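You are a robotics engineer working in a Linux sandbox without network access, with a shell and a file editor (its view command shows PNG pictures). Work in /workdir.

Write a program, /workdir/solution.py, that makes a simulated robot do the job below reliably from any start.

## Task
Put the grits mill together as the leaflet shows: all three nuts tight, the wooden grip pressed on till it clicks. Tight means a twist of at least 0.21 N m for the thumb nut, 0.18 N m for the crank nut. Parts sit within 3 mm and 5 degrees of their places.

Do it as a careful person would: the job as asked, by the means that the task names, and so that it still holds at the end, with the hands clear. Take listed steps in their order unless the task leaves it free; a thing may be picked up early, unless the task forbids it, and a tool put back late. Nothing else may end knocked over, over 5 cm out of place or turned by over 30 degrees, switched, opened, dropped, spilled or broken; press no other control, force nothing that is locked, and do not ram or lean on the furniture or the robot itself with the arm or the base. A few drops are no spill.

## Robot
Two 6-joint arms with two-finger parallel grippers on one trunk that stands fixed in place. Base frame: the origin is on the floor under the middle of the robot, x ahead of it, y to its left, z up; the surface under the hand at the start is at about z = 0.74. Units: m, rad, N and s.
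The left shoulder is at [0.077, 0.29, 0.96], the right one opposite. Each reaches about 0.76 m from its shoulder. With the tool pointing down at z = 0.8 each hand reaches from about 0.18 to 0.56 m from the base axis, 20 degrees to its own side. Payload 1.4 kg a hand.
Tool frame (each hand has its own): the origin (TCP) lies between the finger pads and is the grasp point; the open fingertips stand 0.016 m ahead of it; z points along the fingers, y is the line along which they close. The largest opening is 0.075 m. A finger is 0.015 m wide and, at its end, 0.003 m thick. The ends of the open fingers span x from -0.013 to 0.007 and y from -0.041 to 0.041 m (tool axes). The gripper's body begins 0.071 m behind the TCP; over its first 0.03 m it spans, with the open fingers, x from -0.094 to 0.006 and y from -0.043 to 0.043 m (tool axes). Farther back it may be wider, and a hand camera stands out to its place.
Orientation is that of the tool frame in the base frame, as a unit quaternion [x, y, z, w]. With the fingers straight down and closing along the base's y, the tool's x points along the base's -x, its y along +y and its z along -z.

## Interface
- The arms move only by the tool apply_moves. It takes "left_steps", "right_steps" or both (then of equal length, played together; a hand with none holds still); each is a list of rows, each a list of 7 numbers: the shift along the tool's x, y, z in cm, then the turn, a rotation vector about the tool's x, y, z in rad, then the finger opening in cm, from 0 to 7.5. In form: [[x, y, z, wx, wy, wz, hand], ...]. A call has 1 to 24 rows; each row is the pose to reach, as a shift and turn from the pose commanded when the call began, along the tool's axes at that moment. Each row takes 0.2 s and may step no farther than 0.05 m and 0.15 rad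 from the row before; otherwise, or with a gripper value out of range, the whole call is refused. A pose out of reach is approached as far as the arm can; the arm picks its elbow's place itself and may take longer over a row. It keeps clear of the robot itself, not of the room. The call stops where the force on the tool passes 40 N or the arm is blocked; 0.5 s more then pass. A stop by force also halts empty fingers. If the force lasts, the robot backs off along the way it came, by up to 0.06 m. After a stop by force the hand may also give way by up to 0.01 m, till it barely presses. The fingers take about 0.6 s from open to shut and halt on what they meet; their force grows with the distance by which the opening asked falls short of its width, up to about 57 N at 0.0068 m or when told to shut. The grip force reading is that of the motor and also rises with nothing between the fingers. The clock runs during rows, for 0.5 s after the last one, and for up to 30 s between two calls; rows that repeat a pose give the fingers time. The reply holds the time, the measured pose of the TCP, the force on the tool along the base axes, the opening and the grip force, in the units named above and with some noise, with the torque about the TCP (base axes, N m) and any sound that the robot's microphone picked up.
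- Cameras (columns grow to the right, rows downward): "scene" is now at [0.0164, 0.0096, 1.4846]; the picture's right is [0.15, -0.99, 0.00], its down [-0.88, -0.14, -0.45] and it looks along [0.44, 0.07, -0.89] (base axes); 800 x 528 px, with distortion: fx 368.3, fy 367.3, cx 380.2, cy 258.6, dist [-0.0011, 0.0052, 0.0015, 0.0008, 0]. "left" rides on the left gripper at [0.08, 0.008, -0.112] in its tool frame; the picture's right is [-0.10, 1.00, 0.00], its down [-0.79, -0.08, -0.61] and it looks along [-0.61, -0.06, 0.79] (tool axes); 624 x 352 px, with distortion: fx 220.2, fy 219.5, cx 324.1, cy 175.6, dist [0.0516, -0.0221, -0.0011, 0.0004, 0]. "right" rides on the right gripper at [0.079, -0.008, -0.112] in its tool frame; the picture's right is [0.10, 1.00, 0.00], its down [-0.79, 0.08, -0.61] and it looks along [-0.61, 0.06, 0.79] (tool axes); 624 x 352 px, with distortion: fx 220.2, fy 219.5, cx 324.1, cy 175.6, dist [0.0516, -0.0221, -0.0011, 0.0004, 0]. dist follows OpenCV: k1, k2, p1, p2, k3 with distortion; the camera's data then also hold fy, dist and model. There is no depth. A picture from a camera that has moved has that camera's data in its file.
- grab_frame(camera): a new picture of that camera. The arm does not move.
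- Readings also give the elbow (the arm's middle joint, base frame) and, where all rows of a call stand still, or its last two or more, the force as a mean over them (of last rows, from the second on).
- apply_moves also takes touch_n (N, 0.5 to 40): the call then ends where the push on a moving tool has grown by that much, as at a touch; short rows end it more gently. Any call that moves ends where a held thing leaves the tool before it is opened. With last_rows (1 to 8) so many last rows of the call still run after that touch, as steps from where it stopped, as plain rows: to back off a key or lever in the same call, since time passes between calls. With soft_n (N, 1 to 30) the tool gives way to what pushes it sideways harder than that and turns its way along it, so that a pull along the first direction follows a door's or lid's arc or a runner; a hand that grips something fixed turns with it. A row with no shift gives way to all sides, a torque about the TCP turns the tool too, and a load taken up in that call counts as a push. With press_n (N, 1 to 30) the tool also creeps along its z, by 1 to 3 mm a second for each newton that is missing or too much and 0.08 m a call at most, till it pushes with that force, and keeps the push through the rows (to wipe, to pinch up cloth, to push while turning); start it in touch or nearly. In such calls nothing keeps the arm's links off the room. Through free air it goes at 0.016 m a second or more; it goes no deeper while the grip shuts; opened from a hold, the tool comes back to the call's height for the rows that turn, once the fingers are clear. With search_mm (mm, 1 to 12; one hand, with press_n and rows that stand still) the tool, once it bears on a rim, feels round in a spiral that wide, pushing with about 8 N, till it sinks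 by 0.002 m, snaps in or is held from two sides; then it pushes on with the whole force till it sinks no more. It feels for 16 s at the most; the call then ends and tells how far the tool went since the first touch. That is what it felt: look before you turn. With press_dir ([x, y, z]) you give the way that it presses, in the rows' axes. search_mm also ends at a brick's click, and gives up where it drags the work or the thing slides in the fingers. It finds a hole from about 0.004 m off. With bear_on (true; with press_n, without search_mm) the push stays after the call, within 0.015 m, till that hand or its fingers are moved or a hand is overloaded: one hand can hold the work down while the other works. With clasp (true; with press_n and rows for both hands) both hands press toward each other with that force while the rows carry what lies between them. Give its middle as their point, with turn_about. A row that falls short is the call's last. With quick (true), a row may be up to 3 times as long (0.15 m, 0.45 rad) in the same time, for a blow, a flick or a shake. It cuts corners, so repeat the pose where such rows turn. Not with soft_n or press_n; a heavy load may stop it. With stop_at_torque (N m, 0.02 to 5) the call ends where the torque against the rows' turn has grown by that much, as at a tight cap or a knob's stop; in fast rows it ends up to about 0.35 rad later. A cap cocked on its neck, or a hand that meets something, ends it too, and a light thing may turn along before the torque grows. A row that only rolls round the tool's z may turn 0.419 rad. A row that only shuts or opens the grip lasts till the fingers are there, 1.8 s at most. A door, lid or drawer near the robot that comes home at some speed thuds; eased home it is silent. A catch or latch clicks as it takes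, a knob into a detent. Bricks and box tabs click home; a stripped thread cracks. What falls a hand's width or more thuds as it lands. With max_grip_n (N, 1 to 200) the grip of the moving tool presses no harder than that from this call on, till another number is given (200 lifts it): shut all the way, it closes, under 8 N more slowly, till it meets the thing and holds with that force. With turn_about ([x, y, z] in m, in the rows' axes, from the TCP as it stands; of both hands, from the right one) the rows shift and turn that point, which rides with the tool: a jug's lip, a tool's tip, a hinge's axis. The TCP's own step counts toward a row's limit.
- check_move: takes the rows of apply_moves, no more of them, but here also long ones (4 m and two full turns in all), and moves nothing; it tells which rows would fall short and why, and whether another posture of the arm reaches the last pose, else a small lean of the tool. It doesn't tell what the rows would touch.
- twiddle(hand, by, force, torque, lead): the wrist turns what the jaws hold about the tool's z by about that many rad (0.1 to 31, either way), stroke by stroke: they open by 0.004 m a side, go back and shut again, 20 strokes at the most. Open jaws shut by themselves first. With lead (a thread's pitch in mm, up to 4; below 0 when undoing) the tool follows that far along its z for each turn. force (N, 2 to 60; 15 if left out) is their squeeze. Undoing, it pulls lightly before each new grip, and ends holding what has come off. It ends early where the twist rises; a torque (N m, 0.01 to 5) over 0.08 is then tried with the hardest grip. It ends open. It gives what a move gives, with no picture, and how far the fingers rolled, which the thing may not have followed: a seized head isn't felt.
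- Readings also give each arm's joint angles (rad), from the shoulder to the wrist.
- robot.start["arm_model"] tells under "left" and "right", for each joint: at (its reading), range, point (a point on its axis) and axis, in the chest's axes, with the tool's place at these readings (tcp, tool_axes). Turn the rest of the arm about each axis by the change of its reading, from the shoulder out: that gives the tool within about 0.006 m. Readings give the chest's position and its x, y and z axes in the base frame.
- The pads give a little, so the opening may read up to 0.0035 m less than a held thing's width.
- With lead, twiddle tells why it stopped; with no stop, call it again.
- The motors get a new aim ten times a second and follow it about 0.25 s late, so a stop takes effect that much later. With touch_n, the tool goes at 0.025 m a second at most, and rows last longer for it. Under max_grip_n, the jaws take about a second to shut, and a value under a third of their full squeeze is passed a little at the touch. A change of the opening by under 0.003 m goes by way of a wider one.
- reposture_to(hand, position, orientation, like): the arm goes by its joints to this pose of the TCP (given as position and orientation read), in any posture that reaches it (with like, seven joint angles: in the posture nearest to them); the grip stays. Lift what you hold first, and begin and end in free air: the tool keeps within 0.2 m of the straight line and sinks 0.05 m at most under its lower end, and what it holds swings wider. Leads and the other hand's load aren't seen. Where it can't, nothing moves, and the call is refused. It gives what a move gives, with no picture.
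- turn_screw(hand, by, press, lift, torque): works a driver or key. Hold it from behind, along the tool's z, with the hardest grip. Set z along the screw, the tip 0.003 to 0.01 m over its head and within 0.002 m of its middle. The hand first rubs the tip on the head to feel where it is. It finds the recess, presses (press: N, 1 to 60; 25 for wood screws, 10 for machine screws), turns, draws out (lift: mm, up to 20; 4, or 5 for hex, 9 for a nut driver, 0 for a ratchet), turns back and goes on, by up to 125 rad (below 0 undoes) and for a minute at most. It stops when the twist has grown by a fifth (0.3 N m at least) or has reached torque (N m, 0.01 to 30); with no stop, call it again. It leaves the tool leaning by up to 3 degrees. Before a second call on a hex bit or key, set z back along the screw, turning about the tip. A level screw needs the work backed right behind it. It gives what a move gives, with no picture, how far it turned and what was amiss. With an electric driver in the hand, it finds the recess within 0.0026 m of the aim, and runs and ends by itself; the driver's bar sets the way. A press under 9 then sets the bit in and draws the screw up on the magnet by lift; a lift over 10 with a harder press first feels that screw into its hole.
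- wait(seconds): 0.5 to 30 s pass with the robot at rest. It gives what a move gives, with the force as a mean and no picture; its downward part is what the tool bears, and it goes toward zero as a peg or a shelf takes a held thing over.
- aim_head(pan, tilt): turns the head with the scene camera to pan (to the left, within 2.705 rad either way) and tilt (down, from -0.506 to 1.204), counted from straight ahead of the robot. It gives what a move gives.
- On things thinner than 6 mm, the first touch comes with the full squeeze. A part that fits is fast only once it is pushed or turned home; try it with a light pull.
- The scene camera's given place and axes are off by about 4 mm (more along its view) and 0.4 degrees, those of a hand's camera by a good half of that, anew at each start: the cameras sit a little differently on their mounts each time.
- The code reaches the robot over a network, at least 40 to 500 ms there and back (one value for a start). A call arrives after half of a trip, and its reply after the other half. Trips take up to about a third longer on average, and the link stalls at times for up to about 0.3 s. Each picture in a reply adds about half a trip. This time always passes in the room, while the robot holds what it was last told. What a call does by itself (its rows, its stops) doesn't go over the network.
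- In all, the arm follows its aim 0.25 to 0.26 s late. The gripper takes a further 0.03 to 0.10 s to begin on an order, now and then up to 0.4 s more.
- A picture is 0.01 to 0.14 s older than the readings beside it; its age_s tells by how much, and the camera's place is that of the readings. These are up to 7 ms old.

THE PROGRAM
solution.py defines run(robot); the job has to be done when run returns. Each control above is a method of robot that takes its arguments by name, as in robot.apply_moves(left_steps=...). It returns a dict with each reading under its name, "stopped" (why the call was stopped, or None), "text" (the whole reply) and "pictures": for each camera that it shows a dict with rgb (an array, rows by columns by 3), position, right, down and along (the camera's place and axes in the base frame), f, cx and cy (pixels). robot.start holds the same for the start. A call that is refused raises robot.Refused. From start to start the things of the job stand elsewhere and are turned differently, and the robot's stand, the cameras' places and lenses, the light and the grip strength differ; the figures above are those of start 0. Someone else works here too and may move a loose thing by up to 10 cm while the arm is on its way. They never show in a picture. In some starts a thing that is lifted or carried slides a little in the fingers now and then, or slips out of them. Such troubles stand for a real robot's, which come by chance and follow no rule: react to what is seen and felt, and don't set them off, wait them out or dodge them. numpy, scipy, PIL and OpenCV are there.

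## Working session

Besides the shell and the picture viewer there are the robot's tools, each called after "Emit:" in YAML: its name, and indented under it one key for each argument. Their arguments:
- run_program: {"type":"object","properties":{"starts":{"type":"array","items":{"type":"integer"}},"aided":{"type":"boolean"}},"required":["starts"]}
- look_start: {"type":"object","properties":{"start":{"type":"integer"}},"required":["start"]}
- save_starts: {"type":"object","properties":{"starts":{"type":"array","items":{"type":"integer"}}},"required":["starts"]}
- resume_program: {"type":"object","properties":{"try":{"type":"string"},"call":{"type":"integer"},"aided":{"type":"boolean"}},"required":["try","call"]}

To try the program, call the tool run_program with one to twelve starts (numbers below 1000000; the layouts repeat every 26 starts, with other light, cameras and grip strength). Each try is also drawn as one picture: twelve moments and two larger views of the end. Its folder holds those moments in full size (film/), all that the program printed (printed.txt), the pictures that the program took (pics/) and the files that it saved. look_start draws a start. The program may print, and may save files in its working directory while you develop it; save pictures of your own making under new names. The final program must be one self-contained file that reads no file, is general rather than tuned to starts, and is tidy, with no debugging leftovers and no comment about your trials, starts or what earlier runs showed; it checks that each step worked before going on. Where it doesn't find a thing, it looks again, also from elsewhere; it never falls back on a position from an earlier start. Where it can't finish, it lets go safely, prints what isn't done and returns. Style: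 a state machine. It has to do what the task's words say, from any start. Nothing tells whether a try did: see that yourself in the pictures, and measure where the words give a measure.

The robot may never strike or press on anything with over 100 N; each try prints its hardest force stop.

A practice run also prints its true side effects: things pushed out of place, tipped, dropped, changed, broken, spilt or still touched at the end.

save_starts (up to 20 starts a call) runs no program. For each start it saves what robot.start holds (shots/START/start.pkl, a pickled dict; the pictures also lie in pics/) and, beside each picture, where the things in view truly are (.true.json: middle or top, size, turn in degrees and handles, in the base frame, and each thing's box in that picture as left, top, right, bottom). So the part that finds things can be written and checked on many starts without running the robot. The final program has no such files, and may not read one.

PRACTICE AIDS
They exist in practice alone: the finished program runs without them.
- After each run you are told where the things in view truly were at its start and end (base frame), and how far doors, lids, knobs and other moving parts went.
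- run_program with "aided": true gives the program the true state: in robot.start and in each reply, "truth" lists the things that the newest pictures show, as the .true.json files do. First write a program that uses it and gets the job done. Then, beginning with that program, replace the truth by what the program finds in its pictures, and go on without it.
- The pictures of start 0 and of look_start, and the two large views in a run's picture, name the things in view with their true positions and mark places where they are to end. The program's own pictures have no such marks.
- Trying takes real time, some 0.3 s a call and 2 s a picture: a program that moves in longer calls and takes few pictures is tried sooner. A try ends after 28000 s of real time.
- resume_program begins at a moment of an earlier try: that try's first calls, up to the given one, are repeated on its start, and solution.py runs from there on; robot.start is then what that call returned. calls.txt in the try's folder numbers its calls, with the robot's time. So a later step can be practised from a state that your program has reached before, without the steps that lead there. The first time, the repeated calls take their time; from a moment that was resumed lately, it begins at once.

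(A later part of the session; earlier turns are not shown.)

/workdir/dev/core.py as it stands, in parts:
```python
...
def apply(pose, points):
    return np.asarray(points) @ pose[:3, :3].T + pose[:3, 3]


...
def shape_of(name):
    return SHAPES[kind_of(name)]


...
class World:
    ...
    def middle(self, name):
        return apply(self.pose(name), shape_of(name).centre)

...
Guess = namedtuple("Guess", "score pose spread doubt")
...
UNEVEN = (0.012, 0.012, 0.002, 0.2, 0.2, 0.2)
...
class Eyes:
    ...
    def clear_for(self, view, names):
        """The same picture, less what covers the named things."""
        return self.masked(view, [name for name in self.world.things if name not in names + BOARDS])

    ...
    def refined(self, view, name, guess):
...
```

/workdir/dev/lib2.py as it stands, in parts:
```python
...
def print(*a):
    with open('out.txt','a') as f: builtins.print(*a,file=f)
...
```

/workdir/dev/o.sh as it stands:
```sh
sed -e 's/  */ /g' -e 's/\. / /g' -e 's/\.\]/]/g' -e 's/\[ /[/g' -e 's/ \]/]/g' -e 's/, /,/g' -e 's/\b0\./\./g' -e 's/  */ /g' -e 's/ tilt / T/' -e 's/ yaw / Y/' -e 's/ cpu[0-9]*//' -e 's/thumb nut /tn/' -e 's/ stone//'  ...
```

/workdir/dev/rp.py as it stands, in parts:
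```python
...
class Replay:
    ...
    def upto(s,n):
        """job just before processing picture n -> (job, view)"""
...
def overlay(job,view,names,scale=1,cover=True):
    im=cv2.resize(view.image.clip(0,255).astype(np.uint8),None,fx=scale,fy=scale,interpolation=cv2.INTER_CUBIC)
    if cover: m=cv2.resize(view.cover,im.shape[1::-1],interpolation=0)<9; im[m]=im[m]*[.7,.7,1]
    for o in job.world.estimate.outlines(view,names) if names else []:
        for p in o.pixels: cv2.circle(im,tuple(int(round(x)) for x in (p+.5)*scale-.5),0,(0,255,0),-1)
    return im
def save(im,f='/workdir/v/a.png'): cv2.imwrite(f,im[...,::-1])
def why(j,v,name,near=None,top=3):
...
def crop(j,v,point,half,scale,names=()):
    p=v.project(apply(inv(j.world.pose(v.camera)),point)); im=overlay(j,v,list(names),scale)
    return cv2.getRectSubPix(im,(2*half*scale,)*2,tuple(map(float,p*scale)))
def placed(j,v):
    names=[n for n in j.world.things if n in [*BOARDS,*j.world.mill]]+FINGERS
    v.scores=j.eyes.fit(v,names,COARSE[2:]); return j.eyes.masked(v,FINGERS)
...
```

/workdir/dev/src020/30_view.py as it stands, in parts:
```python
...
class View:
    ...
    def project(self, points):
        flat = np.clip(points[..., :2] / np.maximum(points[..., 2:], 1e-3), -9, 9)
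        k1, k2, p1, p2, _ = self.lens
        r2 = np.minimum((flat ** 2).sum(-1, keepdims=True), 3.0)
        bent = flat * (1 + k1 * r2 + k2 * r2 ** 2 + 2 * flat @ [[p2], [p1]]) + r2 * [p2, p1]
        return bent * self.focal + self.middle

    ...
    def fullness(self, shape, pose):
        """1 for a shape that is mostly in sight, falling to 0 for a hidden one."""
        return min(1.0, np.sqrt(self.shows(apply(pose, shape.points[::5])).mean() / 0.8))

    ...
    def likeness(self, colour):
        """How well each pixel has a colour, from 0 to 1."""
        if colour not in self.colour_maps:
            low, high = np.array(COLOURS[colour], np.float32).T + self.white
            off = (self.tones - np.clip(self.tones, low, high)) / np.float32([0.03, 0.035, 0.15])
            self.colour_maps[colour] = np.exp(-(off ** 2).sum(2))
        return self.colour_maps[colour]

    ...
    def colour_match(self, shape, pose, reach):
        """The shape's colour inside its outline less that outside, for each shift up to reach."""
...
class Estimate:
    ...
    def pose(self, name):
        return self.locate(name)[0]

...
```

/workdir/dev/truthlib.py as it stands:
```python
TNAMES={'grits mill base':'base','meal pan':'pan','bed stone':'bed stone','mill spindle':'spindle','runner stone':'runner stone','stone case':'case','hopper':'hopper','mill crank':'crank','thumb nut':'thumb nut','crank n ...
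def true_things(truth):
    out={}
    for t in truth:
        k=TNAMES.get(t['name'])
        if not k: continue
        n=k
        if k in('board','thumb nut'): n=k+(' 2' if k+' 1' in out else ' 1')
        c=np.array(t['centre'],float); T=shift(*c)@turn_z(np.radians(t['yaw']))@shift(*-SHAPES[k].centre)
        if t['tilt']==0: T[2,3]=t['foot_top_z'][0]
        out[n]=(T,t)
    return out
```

```bash
cd /workdir/dev; for r in 182 185 204 206 203 198 186 188 187 191 195 201; do echo "== $r"; ./o.sh 024_start$r 200 | awk '/INSERT crank nut/{f=1} f&&/land|sway|>>>|released|stopped/{print} /CHECK crank nut/{if(f)exit}' | sed -e 's/ Y.*//' -e 's/land .163 \[[^]]*\]/land/' | cut -c1-110; done
```

```text
== 182
 land est[-3.4 -4 163.6] true[-4.4 -4.2 163] T3/3
 sway .93 est[-7.8 -1.4 171.7] true[-8 -.6 171] T4/4
 land est[-1.4 6.5 163] true[-2.3 6.9 163] T2/1
 sway 1.02 est[-1.9 5.5 170.1] true[-2.3 6.9 170] T2/2
 land est[-.6 1.8 162.1] true[-1.7 2.5 162] T1/1
 sway .25 est[.8 2.4 168.2] true[1.1 1.9 167] T1/1
 released est[-1.2 2.2 162.7] true[.5 2.8 162] T1/1
== 185
 land est[-4.8 8 160.8] true[-7.9 7.4 163] T2/2
 sway 1.0 est[-2.9 6.2 167.1] true[-4.9 8.1 169] T1/3
 land est[-6 1.4 161.3] true[-7.7 2.3 163] T1/2
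 sway 1.0 est[-.4 1.5 170.1] true[-2.8 3.4 171] T1/3
 land est[1.2 1.1 161.5] true[-1.6 2.7 162] T1/1
 sway .15 est[1.1 .2 171.6] true[-.7 2.9 172] T1/1
 released est[.1 .4 162.8] true[-.7 2.9 162] T0/1
== 204
 land est[-4.8 4.1 161.3] true[-1.9 2.5 163] T3/2
 sway .95 est[-1.3 2.4 170.5] true[1.1 1.7 170] T2/1
 land est[6.7 -1.3 162.7] true[8.3 -2 163] T0/1
 sway 1.04 est[10.2 -2.7 169.8] true[10.8 -3.7 169] T2/2
 land est[2 -.8 162.1] true[1.9 -2.5 162] T2/1
 sway .24 est[1 -.6 167.3] true[1.7 -1.1 166] T1/1
 released est[.8 -.4 162.4] true[1.7 -1.1 162] T0/1
== 206
 land est[6.9 1.1 163.5] true[7.2 .2 163] T2/2
 sway .97 est[4.1 .9 170.4] true[3.6 .1 170] T2/3
 land est[4.4 -0 162.9] true[3.9 1.5 163] T1/1
 sway .97 est[-.3 -1 167.4] true[-0 0 167] T2/3
 land est[.8 2.1 162.1] true[-.9 3 162] T1/1
 sway .14 est[3.4 1.2 165.6] true[3.3 2.3 165] T2/2
 released est[-.5 3.3 162] true[2.1 3.9 162] T1/2
== 203
 land est[-3.8 -.7 161.3] true[-4 -2 163] T3/3
 sway .15 est[3.1 -.7 165.8] true[0 0 167] T1/0
 released est[1.5 2.6 160.2] true[0 0 162] T1/0
== 198
 land est[-3.5 -6.9 162.5] true[-3.9 -6.5 163] T3/2
 sway .92 est[-2.4 -5.9 169.4] true[-3.7 -5.1 169] T2/1
 land est[-4.6 -2.7 161.9] true[-4.9 -3.5 163] T2/0
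 sway .97 est[-2.4 -.9 168.4] true[-3 -1 168] T1/1
 land est[.6 -3.5 162.8] true[1 -3 162] T1/1
 sway .12 est[-1.7 -1.9 169.9] true[-2.4 -1.8 169] T1/1
 released est[.5 -2.1 162.2] true[-2.4 -1.8 162] T1/2
== 186
 land est[2.2 4.8 162.8] true[2.3 4.8 163] T2/3
 sway 1.04 est[4.7 3.6 169.3] true[3.3 3.8 169] T4/4
 land est[-2.9 -4.8 161.9] true[-1.4 -5.9 163] T2/2
 sway 1.02 est[-3.4 -3.6 169.2] true[-4.3 -3.7 169] T2/2
 land est[-3.1 1 160.9] true[-1 .1 162] T1/1
 sway .16 est[-1.7 -.2 166.1] true[-2 .1 166] T2/1
 released est[-2 .1 162] true[-2 .1 162] T1/1
== 188
 land est[-4.2 -2.1 162.2] true[-3.8 -3.2 163] T3/2
 sway .98 est[-5.7 -1.3 168.8] true[-6.6 -3 169] T2/1
 land est[-1.5 3.4 162.5] true[-1.3 1.5 163] T2/1
 sway .11 est[-1 1.3 167.1] true[-1.9 2.3 166] T0/1
 released est[1.8 .7 163] true[-2.7 1.7 162] T1/1
== 187
 land est[1.8 9.2 160.6] true[3.9 8.1 163] T2/3
 sway .88 est[5.5 8.3 168.1] true[3.9 8.1 169] T3/4
 land est[1.2 2.3 160.3] true[3 1.1 162] T2/1
 sway .22 est[0 -.8 167] true[.1 -3 168] T1/1
 released est[2.7 -.2 161.7] true[1 -1 162] T1/1
== 191
 land est[-4.5 .5 161.2] true[-4.2 3.4 163] T2/1
 sway .2 est[-2.7 -0 164.2] true[-2.3 2.1 165] T1/1
 released est[-0 2.3 161.8] true[-2.3 2.1 162] T1/1
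== 195
 land est[2 4.6 163.1] true[1.1 4 163] T2/3
 sway .97 est[3.9 7.1 171] true[1.3 8 170] T4/5
 land est[1.3 3.6 163.6] true[.1 3 163] T1/2
 sway 1.0 est[4 8.3 172.6] true[2.3 7.9 172] T3/4
 land est[-1.2 -.3 162.4] true[-2 -.9 162] T1/1
 sway .18 est[-1.7 .2 167.1] true[-3 -.9 166] T1/1
 released est[-1.2 -.5 163.8] true[-3 -.9 162] T1/1
== 201
 land est[7.8 -.8 160.9] true[8.5 -.7 163] T1/1
 sway .89 est[7.4 -2.3 169] true[8.8 -1.6 169] T2/3
 land est[-1.1 -2.1 163] true[-.7 -1.2 163] T2/2
 sway .98 est[-4.4 -1.8 170.2] true[-1.9 -.6 170] T3/4
 land est[2.6 .5 161.7] true[2.9 .8 162] T1/1
 sway .16 est[.7 1.5 169.2] true[2.3 2.7 168] T1/1
 released est[.8 .6 162.9] true[2.3 2.7 162] T1/1
```

```bash
cd /workdir/dev; for r in 182 185 204 203 187 191 201; do echo "== $r"; ./o.sh 024_start$r 200 | awk '/INSERT grip/{f=1} f&&/passed|push|heard|>>>|released/{print}' | sed -e 's/ Y.*//'| tail -12 | cut -c1-150; done; for r in 195 198 206 188; do grep -E "^#" ../runs/024_start$r/out.txt | awk '{printf "%s:%s%s ", substr($2,2), substr($4,1,4), substr($5,1,3) substr($6,1,1)}' | sed -e 's/[0-9]*:\(CHOO\|LET_\|CHEC\|FIND\)[a-z]* //g'; echo; echo; done
```

```text
== 182
 passed True est[24.8 85.8 164.2] true[25.3 82.2 162.5] T1/6
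 push (0,0,-4) [-.9 -.2 5.8] [-2.9 -2.6 4] est[25.6 86.6 155.6] true[24.8 83.1 154.5] T1/4
 push (0,0,-8) [-1.2 -1.4 10.3] [-3.2 -3.3 1.6] est[25.4 87.4 153.2] true[25.1 84.5 152.5] T1/4
 ! 409 heard: snap
 push (0,0,-4) [-.2 -1 7.2] [-.8 -.4 .9] est[25.6 87.5 151.7] true[25.1 84.5 151.5] T1/3
 released est[24.5 82.7 153.6] true[25.1 84.5 152.5] T2/3
== 185
 passed True est[-56.9 67.3 166.8] true[-57.7 67.8 166.5] T3/1
 ! 404 heard: snap
 push (0,0,-4) [-.5 .7 6.7] [-.4 -.5 0] est[-57.2 66.4 151] true[-56.5 67 151.5] T2/1
 released est[-56.7 66.2 153] true[-56.7 68 152.5] T2/3
== 204
 passed True est[-33.3 78.4 168.7] true[-32.3 77.3 169.5] T2/3
 push (0,0,-4) [-.3 -1.2 4.8] [-2.1 -2.2 -1.6] est[-33.2 81.6 151] true[-33.4 79.2 153.5] T1/2
 push (0,0,-8) [-.3 .4 2.5] [-1.5 -2.6 -1.1] est[-34 81.4 151.5] true[-33.4 79.2 153.5] T1/2
 ! 477 heard: snap
 push (0,0,-4) [-.4 .4 7.3] [-.9 -1.1 -.3] est[-34.2 82.2 148.4] true[-33.7 80.6 151.5] T1/3
 released est[-32.6 78.4 154.7] true[-33.7 80.6 152.5] T1/2
== 203
 passed True est[70.8 55.9 163.1] true[68 54 166.5] T3/6
 ! 389 heard: snap
 push (0,0,-4) [.1 .5 5.5] [2.1 1.2 -1.6] est[72.3 57 147.8] true[70 56 152.5] T3/3
 released est[70.2 55.7 151.4] true[69 55 153.5] T3/2
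== 187
 passed True est[-22.8 -83.3 165.8] true[-22.6 -81.4 167.5] T2/4
 push (0,0,-4) [-1.6 -2 4.2] [-2.2 -2.5 -.6] est[-24.7 -84.9 151.5] true[-24.5 -83.4 153.5] T2/4
 push (0,0,-8) [-.8 0 3.6] [-2.4 -2.4 -1.4] est[-24.9 -84.8 150.7] true[-24.5 -83.4 153.5] T2/3
 ! 417 heard: snap
 push (0,0,-4) [.4 .3 2.7] [-.4 -.5 1.7] est[-25 -84.7 150.2] true[-25.5 -83.5 152.5] T2/2
 released est[-22.4 -82.1 154.1] true[-25.5 -84.5 152.5] T2/2
== 191
 passed True est[-72.2 52.9 163.3] true[-70.8 53.4 160.5] T3/1
 ! 372 heard: snap
 push (0,0,-4) [-3.4 -2.7 3.9] [-.2 -1.5 2.7] est[-71.1 51.8 153.3] true[-69.4 53 151.5] T2/1
 released est[-69.7 52.4 153.3] true[-70.8 53.4 152.5] T2/3
== 201
 passed True est[47.9 73.2 165.4] true[47.3 70.8 166.5] T0/3
 push (0,0,-4) [.2 -.6 6.4] [-2.2 -3.2 -.5] est[49.2 75.6 151.7] true[49.7 73.5 152.5] T1/3
 push (0,0,-8) [0 .2 4] [-2.5 -3.1 -1.3] est[49.5 75.6 151] true[49.7 73.5 152.5] T1/2
 ! 389 heard: snap
 push (0,0,-4) [.4 .5 5.3] [-.6 .2 1.7] est[49.5 75.7 150] true[49.4 74.5 150.5] T1/3
 released est[47.8 71.7 154.3] true[50.6 73.8 151.5] T2/3
0:SURVbas 14:CALIbas 84:PICKhop 123:SET_hop 143:DRAWbas 187:PICKbeds 201:INSEbeds 426:PICKspi 440:INSEspi 494:PICKruns 507:INSEruns 623:PICKcra 644:INSEcra 743:PICKcran 758:INSEcran 840:HOLDcran 

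0:SURVbas 14:CALIbas 79:PICKhop 119:SET_hop 138:DRAWbas 189:PICKbeds 202:INSEbeds 280:PICKspi 294:INSEspi 342:PICKruns 355:INSEruns 455:PICKcra 471:INSEcra 524:PICKcran 565:SET_cran 594:PICKcran 635:SET_cran 654:PICKcran 681:INSEcran 760:HOLDcran 786:HOLDcran 

0:SURVbas 12:CALIbas 70:DRAWbas 113:PICKbeds 127:INSEbeds 246:PICKspi 259:INSEspi 309:PICKruns 324:INSEruns 428:PICKcra 450:SET_cra 468:PICKcra 485:INSEcra 568:PICKcran 598:INSEcran 686:HOLDcran 711:SCREcran 941:EASEcran 988:PICKgri 

0:SURVbas 10:CALIbas 73:PICKbeds 85:INSEbeds 176:PICKspi 190:INSEspi 236:PICKruns 249:INSEruns 334:PICKcra 347:RECOcra 361:PICKcra 376:INSEcra 429:PICKcran 443:INSEcran 504:HOLDcran 522:SCREcran 716:EASEcran 756:PICKgri 796:SET_gri 978:SEARgri 
```

```bash
cd /workdir/dev; ./o.sh 024_start188 170 | awk '/FIND grip/{f=1} f' | head -60; grep -E "^#" ../runs/024_start188/out.txt | tail -8; echo; ./o.sh 024_start195 200 | awk '/INSERT bed/{f=1} f&&/land|passed|>>>|lower/{print} /LET_GO/{if(f)exit}' | cut -c1-100
```

```text
#357 t750 FIND grip
 look 360 r e[2 8 10] T86/86 Y-0/176
 rec 360 r grip True e[7 2 0] T86/86 Y0/176
#360 t756 PICK grip
 plan right 1.0 False [27.2 -1.8 75.1]
 look 362 r grp60 e[7 2 0] T86/86 Y0/176
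 hold grip 24.299999999999997 60.5 [-1.3 .3 1 -3.8 2 2.2] e[7 2 0] T86/86 Y0/176
#366 t796 SET_DOWN grip
 crank .69 est[-39.6 1.3 147.2] true[-39 -7.9 145] T1/2 Y-132/-123
 look 369 r bae54 grp70 e[4 2 -1] T87/86 Y133/-139
 released e[4 2 6] T86/86 Y157/-139
#375 t813 FIND grip
 crank -1 est[-39.6 1.2 147.3] true[-39 -7.9 145] T1/2 Y-132/-122
 look 378 r bae65 e[4 2 6] T86/86 Y157/-139
 rec 378 r grip True e[53 -39 0] T86/86 Y178/-139
#378 t824 FIND grip
 crank .61 est[-40 -6.5 146.7] true[-39 -7.9 145] T2/2 Y-122/-122
 look 384 l bae57 e[53 -39 0] T86/86 Y178/-139
 rec 384 l grip True e[4 3 0] T86/86 Y46/-139
#384 t842 FIND grip
 crank -1 est[-40 -6.5 146.7] true[-39 -7.9 145] T2/2 Y-122/-122
 look 390 r bae65 e[4 3 0] T86/86 Y46/-139
 rec 390 r grip True e[53 -44 0] T86/86 Y1/-139
#390 t862 FIND grip
 crank .65 est[-39.9 -6.8 146.5] true[-39 -7.9 145] T1/2 Y-122/-122
 look 396 l bae60 e[53 -44 0] T86/86 Y1/-139
 rec 396 l grip True e[5 2 0] T86/86 Y45/-139
#396 t881 FIND grip
 crank -1 est[-39.9 -6.8 146.5] true[-39 -7.9 145] T1/2 Y-122/-122
 look 402 r bae62 e[5 2 0] T86/86 Y45/-139
 rec 402 r grip True e[54 -41 0] T86/86 Y-5/-139
#402 t901 FIND grip
 crank .62 est[-39.5 -7.6 146.7] true[-39 -7.9 145] T1/2 Y-121/-122
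 look 408 l bae69 e[54 -41 0] T86/86 Y-5/-139
 rec 408 l grip True e[5 4 0] T86/86 Y-144/-139
#408 t919 FIND grip
 crank -1 est[-39.4 -7.6 146.7] true[-39 -7.9 145] T1/2 Y-121/-122
 look 414 r bae64 e[5 4 0] T86/86 Y-144/-139
 rec 414 r grip True e[54 -34 0] T86/86 Y173/-139
#414 t939 FIND grip
 crank .66 est[-39.2 -7.6 146.4] true[-39 -7.9 145] T1/2 Y-121/-122
 look 420 l bae67 e[54 -34 0] T86/86 Y173/-139
 rec 420 l grip True e[5 3 0] T86/86 Y-127/-139
#420 t958 FIND grip
 crank -1 est[-39.2 -7.7 146.5] true[-39 -7.9 145] T1/2 Y-121/-122
 look 426 r bae66 e[5 3 0] T86/86 Y-127/-139
 rec 426 r grip False 
#426 t978 SEARCH grip
 crank .78 est[-39 -7.8 145.5] true[-39 -7.9 145] T1/2 Y-122/-122
 look 432 l bae52 e[5 3 0] T86/86 Y-127/-139
 rec 432 l grip True e[5 3 0] T86/86 Y43/-139
#432 t996 CHOOSE grip
#390 t862 cpu126 FIND grip
#396 t881 cpu129 FIND grip
#402 t901 cpu133 FIND grip
#408 t919 cpu136 FIND grip
#414 t939 cpu139 FIND grip
#420 t958 cpu142 FIND grip
#426 t978 cpu145 SEARCH grip
#432 t996 cpu147 CHOOSE grip

 lower .05 est[1.1 .4 50] true[-0 -1 50] T0/0 Y-13/-103
 land .045 [0 0] est[.2 -.2 43.8] true[-0 0 44] T0/0 Y-13/-104
 passed False est[-1.5 -1 43.7] true[-1 0 44] T1/1 Y-14/-104
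 land .045 [0 0] est[-.6 -.1 41.6] true[-0 0 42] T1/1 Y-22/-113
 passed False est[1 -.3 38.9] true[-0 0 39] T1/0 Y-23/-119
 land .045 [0 0] est[-.2 -.1 43.8] true[-1.1 -2 45] T1/1 Y-32/-127
 passed False est[.5 -.5 44.9] true[-1.1 -2 45] T1/1 Y-32/-127
 land .045 [0 0] est[-.7 -.3 44.3] true[-1.1 -2 45] T1/1 Y-41/-136
 passed False est[-.4 .2 44.5] true[-2 -.9 45] T1/1 Y-41/-136
 land .045 [0 0] est[-0 -.9 44.1] true[-0 -1 45] T0/0 Y-49/-145
 passed False est[-.9 -1.5 45.5] true[-1 -1 45] T2/2 Y-50/-145
 land .045 [0 0] est[-.1 -.1 43.5] true[-0 -1 45] T0/0 Y-58/-153
 passed False est[1.1 -.4 45.4] true[-1 -1 45] T2/1 Y-58/-154
 land .045 [0 0] est[-1.7 .7 44] true[-2 .1 45] T1/1 Y-67/-162
 passed False est[-1.3 1.1 45.2] true[-3 -.9 45] T1/1 Y-67/-162
 land .045 [0 0] est[-.9 2.1 44] true[-2 .1 45] T1/1 Y-75/-170
 passed False est[-.5 2.5 44.4] true[-3 .1 45] T1/1 Y-75/-171
 land .045 [1.5 0] est[.2 1 41.7] true[-0 0 44] T1/1 Y-66/-162
 passed False est[.7 .2 43.5] true[-0 0 44] T1/1 Y-67/-162
 land .045 [.8 1.3] est[.3 1 41.8] true[0 0 44] T1/1 Y-58/-154
 passed False est[.5 1.3 43.3] true[0 0 44] T1/1 Y-59/-154
 land .045 [-.7 1.3] est[-1.9 2.1 43.1] true[-2 1.1 45] T1/1 Y-50/-145
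 passed False est[-2.4 1.1 43.3] true[-2 1.1 45] T0/1 Y-51/-146
 land .045 [-1.5 0] est[-1.5 0 43.9] true[-2 -.9 45] T1/1 Y-42/-137
 passed False est[-1.8 1.3 44] true[-3 -.9 45] T1/1 Y-42/-137
 land .045 [-.8 -1.3] est[-1.1 -.9 44.4] true[-1.1 -3 45] T1/1 Y-34/-129
 passed False est[.3 -1.8 46.2] true[-1.1 -3 45] T2/2 Y-34/-130
 land .045 [.8 -1.3] est[.9 1.3 39.6] true[-0 0 40] T1/1 Y-26/-121
 passed True est[-0 -.9 34.2] true[-0 0 34] T0/1 Y-26/-121
 lower .032 est[1.7 .9 35.3] true[-0 0 34] T0/0 Y-26/-121
```

```bash
cd /workdir/dev; cat > t_r.py <<'E'
from rp import *
r=Replay('024_start188'); ims=[]
for n in (378,384):
    j,v=r.upto(n); ims.append(overlay(j,v,['grip'],1,False)); v=placed(j,v); why(j,v,'grip',j.world.middle('grip'),5)
save(np.hstack(ims))
E
OMP_NUM_THREADS=1 python t_r.py 2>&1 | cut -c1-250; cat src/45_eyes.py
```

```text
grip True [34 -7 75]T90:1.03 [34 -6 75]T90:0.85 [29 -3 76]T90:0.37
grip True [29 -3 75]T90:1.36 [35 -5 75]T90:0.81 [30 -3 76]T0:0.78 [30 -3 76]T180:0.68 [ 39 -11  75]T90:0.66
# ---------------------------------------------------------------------------- finding things

Guess = namedtuple("Guess", "score pose spread doubt")
Trial = namedtuple("Trial", "score estimate scores")
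FLAT = (0.012, 0.012, 0.0007, 0.003, 0.003, 0.2)
UNEVEN = (0.012, 0.012, 0.002, 0.2, 0.2, 0.2)
UPRIGHT = (0.002, 0.002, 0.001, 0.02, 0.02, 0)
UNMOVED = (0.002, 0.002, 0.001, 0.02, 0.02, 0.02)
SWUNG = (0.0005, 0.0005, 0.0006, 0.015, 0.03, 0.06)
FINGERS = ["finger+", "finger-"]
PLAIN_ENOUGH = 0.85
BORNE_OUT = 0.35
SWINGING = ["crank", "grip"]


class Eyes:
    """Takes pictures and brings the world into line with them."""

    def __init__(self, world):
        self.world, self.link, self.whites = world, world.link, {}

    def take_picture(self, camera):
        """A new picture, with the robot's hands masked."""
        world, estimate = self.world, self.world.estimate
        view = View(f"{camera} camera", self.link.picture(camera))
        if camera == "scene":
            estimate.put("head", None, view.given, [0.0003] * 3 + [0.001] * 3)
        else:
            self.link.joints[camera] = inverse(camera, view.given @ inv(world.mounts[camera]))
            hand, half = f"{camera} hand", self.link.reading[f"{camera}_grip_width"] / 2
            estimate.put(hand, camera, np.eye(4), [0.0006] * 3 + [0.003] * 3)
            for name, way in zip(FINGERS, (1, -1)):
                estimate.put(name, hand, shift(y=way * half), [0.0003] * 3 + [0] * 3)
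            view.hide_behind([(SHAPES["palm"], inv(estimate.frame[view.camera]))])
        view.hide_behind([(SHAPES["stand"], self.seen(view, None))])
        for side in set(SIDES) - {camera}:
            balls = hand_balls(round(self.link.reading[f"{side}_grip_width"], 2))
            view.hide_balls(apply(self.seen(view, side), balls[:, :3]), balls[:, 3] + 0.012)
        view.white = self.whites.get(view.camera, self.whites.get("scene camera", view.white))
        return view

    def seen(self, view, name):
        """A thing's pose in the camera's frame."""
        return inv(self.world.pose(view.camera)) @ self.world.pose(name)

    def in_view(self, view, names):
        return [name for name in names
                if view.shows(apply(self.seen(view, name), shape_of(name).points[::7])).any()]

    def masked(self, view, names):
        """The same picture, less what the named things cover."""
        view = copy.copy(view)
        items = [(shape_of(name), self.seen(view, name)) for name in self.in_view(view, names)]
        if items:
            view.hide_behind(items)
        return view

    def clear_for(self, view, names):
        """The same picture, less what covers the named things."""
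        return self.masked(view, [name for name in self.world.things if name not in names + BOARDS])

    def balance_white(self, view, points):
        """Take the brightest of some points on the boards or the table as white."""
        points = apply(inv(self.world.pose(view.camera)), points)
        tones = view.sample(view.tones, view.project(points[view.shows(points)]))
        if len(tones) > 200:
            bright = tones[np.argsort(tones[:, 2])[int(0.7 * len(tones)):int(0.92 * len(tones))]]
            view.white = self.whites[view.camera] = np.median(bright, axis=0)
            view.colour_maps.clear()

    def find_table(self, view):
        points = apply(inv(self.world.pose(view.camera)), at_height(GRID, TABLE))
        wood = view.sample(view.likeness("wood"), view.project(points)) * view.shows(points)
        cells = cv2.morphologyEx((cv2.blur(wood, (3, 3)) > 0.4).astype(np.uint8), cv2.MORPH_OPEN,
                                 np.ones((3, 3)))
        _, labels, stats, _ = cv2.connectedComponentsWithStats(cells)
        cells *= (stats[:, cv2.CC_STAT_AREA] > 1500)[labels]
        if cells.mean() < 0.15:
            raise Setback("the table is not to be seen")
        self.world.table = Table(cv2.morphologyEx(cells, cv2.MORPH_CLOSE, np.ones((1, 45)),
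                                                  borderValue=0) | cells)

    @staticmethod
    def scores(estimate, view, names):
        """How well a picture bears out each thing; None for one that hardly shows."""
        scores = {}
        for name, outline in zip(names, estimate.outlines(view, names)):
            borne, total = view.support(outline)
            scores[name] = borne / (total + 2) if total > 5 else None
        return scores

    def colour_spots(self, view, name, near):
        """The places on the table with the most of a thing's colour."""
        world, shape = self.world, shape_of(name)
        points = apply(inv(world.pose(view.camera)),
                       at_height(GRID, TABLE + 0.005 + min(shape.centre[2], 0.025)))
        like = view.sample(view.likeness(shape.colour), view.project(points))
        like *= view.shows(points) & world.table.bears(GRID)
        coarse = max(1, int(shape.radius / CELL / 12))
        like = cv2.blur(like, (coarse, coarse))[::coarse, ::coarse]
        spots, size = GRID[::coarse, ::coarse], 0.55 * max(shape.radius, 0.012) / CELL / coarse
        blob = sum(weight * cv2.GaussianBlur(like, (0, 0), blur, borderType=cv2.BORDER_CONSTANT)
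                   for weight, blur in ((1, size), (-0.7, 2 * size)))
        peaks = (blob > 0.02) & (blob == cv2.dilate(blob, np.ones((9, 9))))
        peaks &= self.is_open(name, spots, near)
        simple = len(part_of(name).rests) == 1 and not part_of(name).period
        return spots[peaks][np.argsort(-blob[peaks])[:14 if simple else 5]]

    def is_open(self, name, spots, near):
        """Whether a thing may be at each spot: close enough, and not where another one is."""
        world, possible = self.world, np.ones(spots.shape[:-1], bool)
        if near is not None:
            possible &= norm(spots - near[:2], axis=-1) < 0.16
        for other in world.things:
            rivals = kind_of(name) == kind_of(other) or (name in LEAFLET and other in LEAFLET)
            if other != name and rivals and other not in world.held.values():
                room = max(shape_of(other).radius * (0.3 if other == "crank" else 0.55), 0.015)
                possible &= norm(spots - world.middle(other)[:2], axis=-1) > room
        return possible

    def ways_to_lie(self, name, spot):
        """The turns in which a thing may lie at a spot, each with its spread and doubt."""
        part, downhill = part_of(name), self.world.downhill(name, spot, 0.012)
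        leans = [0] + [share * part.leans for share in (0.05, 0.45, 0.85)] * bool(downhill.any())
        for rest, lean in product(part.rests, sorted(set(leans))):
            leaning = from_twist(np.r_[0, 0, 0, lean * np.cross((0, 0, 1), downhill)])
            period = part.period or 2 * PI * (abs(np.sin(rest)) > 0.1)
            for yaw in around(max(1, round(period / (0.26 if part.period else 0.52))), period):
                yield (leaning @ turn_z(yaw) @ turn_x(rest), UNEVEN if lean else FLAT,
                       0.02 * bool(lean) + 0.01 * lean + 0.06 * bool(rest) + 0.001 * rest)

    def rough_guess(self, view, name, spot, turn, spread, doubt):
        world, shape = self.world, shape_of(name)
        camera = world.pose(view.camera)
        pose = world.resting(name, turn, spot)
        middle = apply(inv(camera) @ pose, shape.centre)
        reach = min(int((0.4 * shape.radius + 0.008) * view.focal[0] / norm(middle)), 90) + 1
        offset, score = view.best_shift(shape, inv(camera) @ pose, reach)
        ray = camera[:3, :3] @ view.ray(view.project(middle) + offset)
        for _ in range(2):
            drop = apply(pose, shape.centre)[2] - camera[2, 3]
            pose = world.resting(name, turn, camera[:3, 3] + ray * drop / min(ray[2], -0.1))
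        return Guess(score * view.fullness(shape, inv(camera) @ pose) - doubt, pose, spread, doubt)

    def refined(self, view, name, guess):
        trial, shape = Estimate(), shape_of(name)
        trial.put(view.camera, None, self.world.pose(view.camera), [0.001] * 3 + [0.004] * 3)
        put_thing(trial, name, None, guess.pose, guess.spread)
        size = shape.radius / norm((guess.pose - trial.pose(view.camera))[:3, 3]) * view.focal[0]
        trial.fit(view, [name], [width for width in COARSE if width < max(size / 6, 2)] + [0.7])
        pose = trial.pose(name)
        seen = inv(trial.pose(view.camera)) @ pose
        score = (1.3 * (self.scores(trial, view, [name])[name] or 0)
                 + 0.7 * view.colour_match(shape, seen, 0)[0, 0])
        if guess.spread is UNEVEN:
            score -= 40 * np.clip(self.world.hovering(name, pose) - 0.002, 0, 0.004)
        return guess._replace(score=score * view.fullness(shape, seen) - guess.doubt, pose=pose)

    def misses(self, view, name):
        """Whether a thing's place is in plain sight, and the thing does not show there."""
        view, pose = self.clear_for(view, [name]), self.world.pose(name)
        share = view.fullness(shape_of(name), self.seen(view, name))
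        if share <= 0.6:
            return False
        found = self.refined(view, name, Guess(0, pose, UNMOVED, 0))
        return found.score < 0.85 * PLAIN_ENOUGH * share or norm((found.pose - pose)[:3, 3]) > 0.008

    def recognise(self, view, name, near=None, likely=()):
        """Look for a thing, at its likely poses and wherever its colour shows."""
        view, guesses = self.clear_for(view, [name]), []
        for spot in self.colour_spots(view, name, near):
            rough = [self.rough_guess(view, name, spot, *way)
                     for way in self.ways_to_lie(name, spot)]
            rough.sort(key=lambda guess: -guess.score)
            best_of_kind = {guess.doubt: guess for guess in reversed(rough[3:])}
            guesses += rough[:3] + list(best_of_kind.values())
        top = max([guess.score for guess in guesses], default=0)
        return self.adopt(view, name, [*likely, *(g for g in guesses if g.score > top - 0.3)])

    def adopt(self, view, name, guesses):
        """Set a thing at the best of some guesses, if the picture bears that out."""
        world, view = self.world, self.clear_for(view, [name])
        guesses = [self.refined(view, name, guess) for guess in guesses]
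        guesses = [guess for guess in guesses
                   if world.table.bears(apply(guess.pose, shape_of(name).centre)[:2])]
        best = max(guesses, key=lambda guess: guess.score, default=None)
        if best is None or best.score < PLAIN_ENOUGH:
            return False
        pose = best.pose
        if best.spread is FLAT:
            pose = world.resting(name, levelled(pose) if tilt_of(pose) < 0.1 else pose)
        if name in world.mill and abs(wrap(yaw_of(pose) - yaw_of(world.pose(name)))) > PI / 2:
            pose = pose @ turn_z(PI)
        if name == "crank nut" and self.is_reversed(view, pose):
            pose = pose @ shift(z=shape_of(name).height) @ turn_x(PI)
        world.put(name, None, pose, best.spread)
        world.estimate.fit(view, [name], FINE[1:])
        if name in LEAFLET:
            world.settle(name)
        return True

    def is_reversed(self, view, pose):
        """Whether the crank nut's dark hole shows where its cap should, or the other way round."""
        seen = inv(self.world.pose(view.camera)) @ pose
        facing_away = unit(seen[:3, 3]) @ seen[:3, 2]
        rings = [circle(radius, 0.016 * (facing_away < 0)) for radius in (0.002, 0.008)]
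        middle, rim = view.sample(view.tones, view.project(apply(seen, rings)))[..., 2]
        hole = np.median(middle) < np.quantile(rim, 0.35) - 0.13
        return abs(facing_away) > 0.5 and norm(seen[:3, 3]) < 0.35 and hole != (facing_away > 0)

    def fit(self, view, names, widths=COARSE):
        """Fit those of the named things that the picture bears out; gives their scores."""
        world = self.world
        view = self.clear_for(view, names)
        names, doubtful = self.in_view(view, names), {}
        while names:
            trial = world.estimate.fork()
            trial.fit(view, names, widths)
            scores = self.scores(trial, view, names)
            poor = {name: score for name, score in scores.items()
                    if score is not None and score < BORNE_OUT}
            if not poor:
                world.estimate = trial
                return scores | doubtful
            doubtful |= poor
            names = [name for name in names if name not in poor]
        return doubtful

    def follow(self, view, name, spread, axes=np.eye(4), turns=(0,), least=BORNE_OUT):
        """Catch up with a thing that may have jumped; gives its score."""
        view, before = self.clear_for(view, [name]), self.world.estimate
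        best = self.scores(before, view, [name])[name] or 0
        for turn in turns:
            trial = before.fork()
            trial.frame[name] = trial.frame[name] @ turn_z(turn)
            trial.loosen(name, spread, axes)
            trial.shift_onto(view, name, 25)
            trial.fit(view, [name], COARSE[2:])
            score = self.scores(trial, view, [name])[name] or 0
            if score > max(least, best + 0.07 * (self.world.estimate is before)):
                self.world.estimate, best = trial, score
        return best

    def crank_pose(self, swing=0.0):
        """How the crank would hang on the spindle, swung on by an angle."""
        world = self.world
        play = world.off_seat("crank nut")[2, 3] if "crank nut" in world.mill else np.inf
        droop = np.clip(play / 0.024, 0, DROOP)
        return (world.seat("crank") @ turn_z(yaw_of(world.off_seat("crank")) + swing)
                @ shift(z=0.006 * droop) @ turn_y(droop))

    def try_crank(self, view, names, pose):
        trial, shape = self.world.estimate.fork(), SHAPES["crank"]
        put_thing(trial, "crank", "spindle", pose, SWUNG, pose)
        trial.fit(view, names, COARSE[2:])
        scores, seen = self.scores(trial, view, names), self.seen(view, None) @ trial.pose("crank")
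        score = 1.3 * (scores["crank"] or 0) + 0.7 * view.colour_match(shape, seen, 0)[0, 0]
        return Trial(score * view.fullness(shape, seen), trial, scores)

    def find_crank(self, view):
        """Find which way the crank has swung; gives its score and the grip's."""
        shape, names = SHAPES["crank"], [name for name in SWINGING if name in self.world.mill]
        view, to_camera = self.clear_for(view, names), self.seen(view, None)

        def merit(pose):
            seen = to_camera @ pose
            return view.best_shift(shape, seen, 4)[1] * view.fullness(shape, seen)

        in_sight = view.fullness(shape, to_camera @ self.crank_pose())
        trials = [self.try_crank(view, names, self.crank_pose())]
        if trials[0].score < 1.25 * max(in_sight, 0.6):
            swung = sorted(map(self.crank_pose, around(72)[1:]), key=merit)
            others = [self.try_crank(view, names, pose) for pose in swung[-3:]]
            trials += [trial for trial in others if trial.score > PLAIN_ENOUGH]
        best = max(trials, key=lambda trial: trial.score)
        if best.score < 0.85 * PLAIN_ENOUGH * max(in_sight, 0.5):
            return dict.fromkeys(names, 0.0 if in_sight > 0.6 else None)
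        self.world.estimate = best.estimate
        return best.scores

    def look(self, camera, also=()):
        """Take a picture with a hand and place it by the boards, the mill and the fingers."""
        world = self.world
        view = self.take_picture(camera)
        fixed = [name for name in world.mill if name not in SWINGING]
        names = [name for name in world.things
                 if name in [*BOARDS, *fixed, world.held.get(camera), *also]] + FINGERS
        if view.camera not in self.whites:
            world.estimate.fit(view, FINGERS, COARSE[2:])
            world.estimate.shift_onto(self.masked(view, FINGERS), "base", 45)
        view.scores = self.fit(view, names, COARSE[2 * (view.camera in self.whites):])
        if view.camera not in self.whites:
            self.balance_white(view, np.vstack([apply(world.pose(name), shape_of(name).cloud(0.01))
                                                for name in BOARDS]))
        view = self.masked(view, FINGERS)
        if "crank" in world.mill and self.in_view(view, ["hopper", "crank"]):
            view.scores |= self.find_crank(view)
        return view
```

View /workdir/v/a.png

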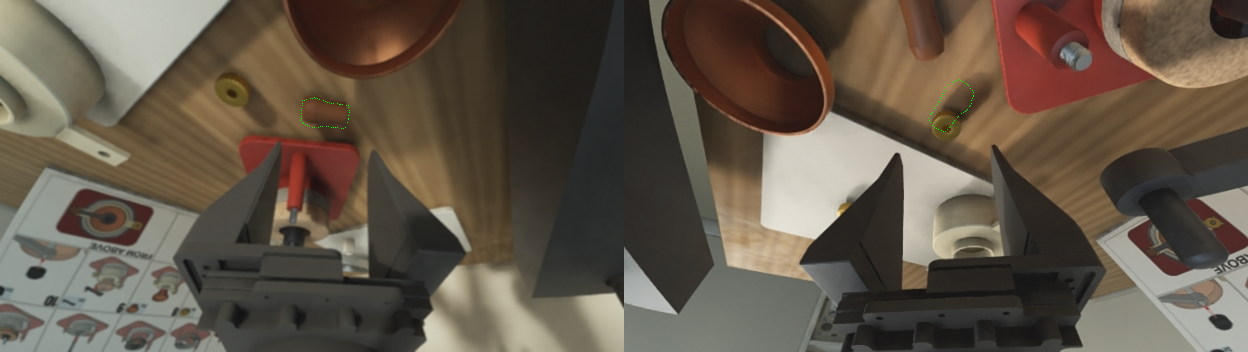

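```bash
cd /workdir/dev; cat > t_r.py <<'E'
from rp import *
r=Replay('024_start188'); ims=[]
for n in (378,402,426):
    j,v=r.upto(n); p=np.array([.291,-.027,.752]); a=crop(j,v,p,60,3,[]); b=crop(j,v,p,60,3,['grip'])
    v=placed(j,v); q=v.project(apply(inv(j.world.pose(v.camera)),p)); L=cv2.resize(cv2.getRectSubPix((v.likeness(shape_of('grip').colour)*255).astype(np.uint8),(120,120),tuple(map(float,q))),(360,360))
    ims.append(np.vstack([a,np.dstack([L]*3)]))
    g=j.eyes.refined(j.eyes.clear_for(v,['grip']),'grip',Guess(0,j.world.pose('grip'),UNEVEN,0.03)); seen=inv(j.world.pose(v.camera))@g.pose
    print(g.score,v.colour_match(shape_of('grip'),seen,0)[0,0],j.eyes.clear_for(v,['grip']).fullness(shape_of('grip'),seen),[ (t,(j.world.middle(t)*100).round()) for t in j.world.things if 'thumb' in t])
save(np.hstack(ims))
E
OMP_NUM_THREADS=1 python t_r.py 2>&1 | cut -c1-250; sed -n 1,150p src/30_view.py
```

```text
0.3668423493337686 0.18244636 1.0 [('thumb nut 1', array([ 30., -26.,  76.])), ('thumb nut 2', array([35., -9., 75.]))]
0.7659822132673336 -0.036685467 1.0 [('thumb nut 1', array([ 30., -26.,  76.])), ('thumb nut 2', array([35., -9., 75.]))]
0.46938434063705936 0.035573184 1.0 [('thumb nut 1', array([ 30., -26.,  76.])), ('thumb nut 2', array([35., -9., 75.]))]
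# ---------------------------------------------------------------------------- pictures

Outline = namedtuple("Outline", "points pixels normals weights")


def paint(canvas, polygons, values):
    for polygon, value in zip(np.round(np.multiply(polygons, 8)).astype(np.int32), values):
        cv2.fillConvexPoly(canvas, polygon, float(value), shift=3)
    return canvas


def facing(shape, pose):
    """Which quads of a shape face a camera, in whose frame it has this pose."""
    return ((shape.quads[:, 0] - inv(pose)[:3, 3]) * shape.normals).sum(1) < 0


class View:
    """One picture. Its methods take points and poses in the camera's frame."""

    def __init__(self, camera, picture):
        self.camera = camera
        self.focal = np.array([picture["f"], picture.get("fy", picture["f"])])
        self.middle = np.array([picture["cx"], picture["cy"]])
        self.lens = np.array(picture.get("dist", np.zeros(5)), float)
        left, _, right = np.linalg.svd(np.c_[picture["right"], picture["down"], picture["along"]])
        self.given = shift(*picture["position"])
        self.given[:3, :3] = left @ right
        self.image = cv2.GaussianBlur(np.asarray(picture["rgb"], np.float32), (0, 0), 0.5)
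        self.size = np.array(self.image.shape[1::-1])
        self.cover = np.full(self.image.shape[:2], 9, np.float32)   # depth of what is in the way
        self.white = np.zeros(3, np.float32)
        self.colour_maps = {}
        self.scores = {}        # how well it bears out each thing that was fitted to it

    def project(self, points):
        flat = np.clip(points[..., :2] / np.maximum(points[..., 2:], 1e-3), -9, 9)
        k1, k2, p1, p2, _ = self.lens
        r2 = np.minimum((flat ** 2).sum(-1, keepdims=True), 3.0)
        bent = flat * (1 + k1 * r2 + k2 * r2 ** 2 + 2 * flat @ [[p2], [p1]]) + r2 * [p2, p1]
        return bent * self.focal + self.middle

    def ray(self, pixel):
        ray = np.r_[(pixel - self.middle) / self.focal, 1]
        for _ in range(4):
            ray[:2] += (pixel - self.project(ray)) / self.focal
        return ray

    def sample(self, image, pixels):
        spot = np.clip(np.round(pixels).astype(int), 0, self.size - 1)
        return image[spot[..., 1], spot[..., 0]]

    def shows(self, points):
        pixels = self.project(points)
        inside = ((pixels > 3) & (pixels < self.size - 4)).all(-1) & (points[..., 2] > 0.02)
        return inside & (points[..., 2] < self.sample(self.cover, pixels))

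    def fullness(self, shape, pose):
        """1 for a shape that is mostly in sight, falling to 0 for a hidden one."""
        return min(1.0, np.sqrt(self.shows(apply(pose, shape.points[::5])).mean() / 0.8))

    def hide_behind(self, items):
        quads = np.vstack([apply(pose, shape.quads[facing(shape, pose)]) for shape, pose in items])
        quads = quads[quads[..., 2].min(1) > 0.01]
        depth = quads[..., 2].min(1)
        order = np.argsort(-depth)
        layer = paint(np.full_like(self.cover, 9), self.project(quads[order]), depth[order] + 0.002)
        self.cover = np.minimum(self.cover, cv2.erode(layer, np.ones((5, 5))))

    def hide_balls(self, centres, radii):
        for centre, radius in zip(centres, radii):
            if centre[2] > radius:
                ring = circle(radius, 0, 12) @ np.roll(np.linalg.svd([centre])[2], -1, 0)
                paint(self.cover, [self.project(centre + ring)], [0])

    @cached_property
    def tones(self):
        red, green, blue = cv2.split(np.log(cv2.GaussianBlur(self.image, (0, 0), 0.6) + 8))
        return cv2.merge([red - green, blue - green, green])

    def likeness(self, colour):
        """How well each pixel has a colour, from 0 to 1."""
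        if colour not in self.colour_maps:
            low, high = np.array(COLOURS[colour], np.float32).T + self.white
            off = (self.tones - np.clip(self.tones, low, high)) / np.float32([0.03, 0.035, 0.15])
            self.colour_maps[colour] = np.exp(-(off ** 2).sum(2))
        return self.colour_maps[colour]

    @cached_property
    def edge_maps(self):
        """How plainly an edge runs near each pixel, for eight directions of its normal."""
        soft = cv2.GaussianBlur(self.image, (0, 0), 0.7)
        down, right = np.gradient(soft, axis=(0, 1)) / (soft.mean(2, keepdims=True) + 25)
        power = (down ** 2 + right ** 2).sum(2) + 1e-9
        maps = []
        for angle in around(8, PI):
            share = ((right * np.cos(angle) + down * np.sin(angle)) ** 2).sum(2) / power
            maps.append(cv2.GaussianBlur(share ** 3 * power / (power + 0.04 ** 2), (0, 0), 1.0))
        return np.array(maps, np.float32)

    def outlines(self, items, gap=2.5):
        """The edges that show of each (shape, pose), as points about gap pixels apart."""
        fronts = [facing(shape, pose) for shape, pose in items]
        quads = np.vstack([apply(pose, shape.quads[front])
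                           for (shape, pose), front in zip(items, fronts)])
        planes = np.vstack([shape.normals[front] @ pose[:3, :3].T
                            for (shape, pose), front in zip(items, fronts)])
        ahead = quads[..., 2].min(1) > 0.005
        quads, planes = quads[ahead], planes[ahead]
        found = []
        for shape, pose in items:
            sight = shape.points - inv(pose)[:3, 3]
            left, right = (sight * shape.left).sum(1) < 0, (sight * shape.right).sum(1) < 0
            contour = (left != right) & shape.convex
            index = np.flatnonzero(contour | (left & right & shape.sharp))
            points = apply(pose, shape.points[index])
            pixels = self.project(points)
            along = self.project(points + shape.steps[index] @ pose[:3, :3].T) - pixels
            keep = np.diff(np.cumsum(norm(along, axis=1)) // gap, prepend=0) > 0
            keep &= self.shows(points)
            outward = unit(shape.left[index] + shape.right[index]) @ pose[:3, :3].T
            lifted = points + 0.0002 * outward - 0.0012 * unit(points)
            keep[keep] = ~self.behind(lifted[keep], quads, planes)
            found.append(Outline(points[keep], pixels[keep], unit(along[keep, ::-1]) * [1, -1],
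                                 np.where(contour[index[keep]], 1.0, 0.4)))
        return found

    @staticmethod
    def behind(points, quads, planes):
        spots, corners = points[:, :2] / points[:, 2:], quads[..., :2] / quads[..., 2:]
        (x0, y0), (x1, y1), (x, y) = corners.min(1).T, corners.max(1).T, spots.T[..., None]
        point, quad = np.nonzero((x >= x0) & (x <= x1) & (y >= y0) & (y <= y1))
        a = corners[quad] - spots[point, None]
        b = np.roll(a, -1, 1)
        within = (a[..., 0] * b[..., 1] <= a[..., 1] * b[..., 0]).all(1)
        beyond = (planes[quad] * (points[point] - quads[quad, 0])).sum(1) < -1e-5
        return np.bincount(point[within & beyond], minlength=len(points)) > 0

    def edges_near(self, outline, reach):
        """The offsets and strengths of the five plainest edges across each point of an outline."""
        offsets = np.arange(-reach - 1, reach + 1.01, 0.5)
        line = outline.pixels[:, None] + outline.normals[:, None] * offsets[:, None]
        along = outline.normals[:, None, ::-1] * [-1, 1]
        profile = np.mean([cv2.remap(self.image, (line + step * along).astype(np.float32), None,
                                     cv2.INTER_CUBIC, borderMode=cv2.BORDER_REPLICATE)
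                           for step in (-1.2, 0, 1.2)], axis=0)
        slope = norm(profile[:, 2:] - profile[:, :-2], axis=2)
        before, here, after = slope[:, :-2], slope[:, 1:-1], slope[:, 2:]
        at = offsets[2:-2] + 0.25 * (before - after) / np.minimum(before - 2 * here + after, -1e-6)
        peak = (here >= before) & (here > after)
        power = (peak * here / (profile[:, 2:-2].mean(2) + 25)) ** 2
```

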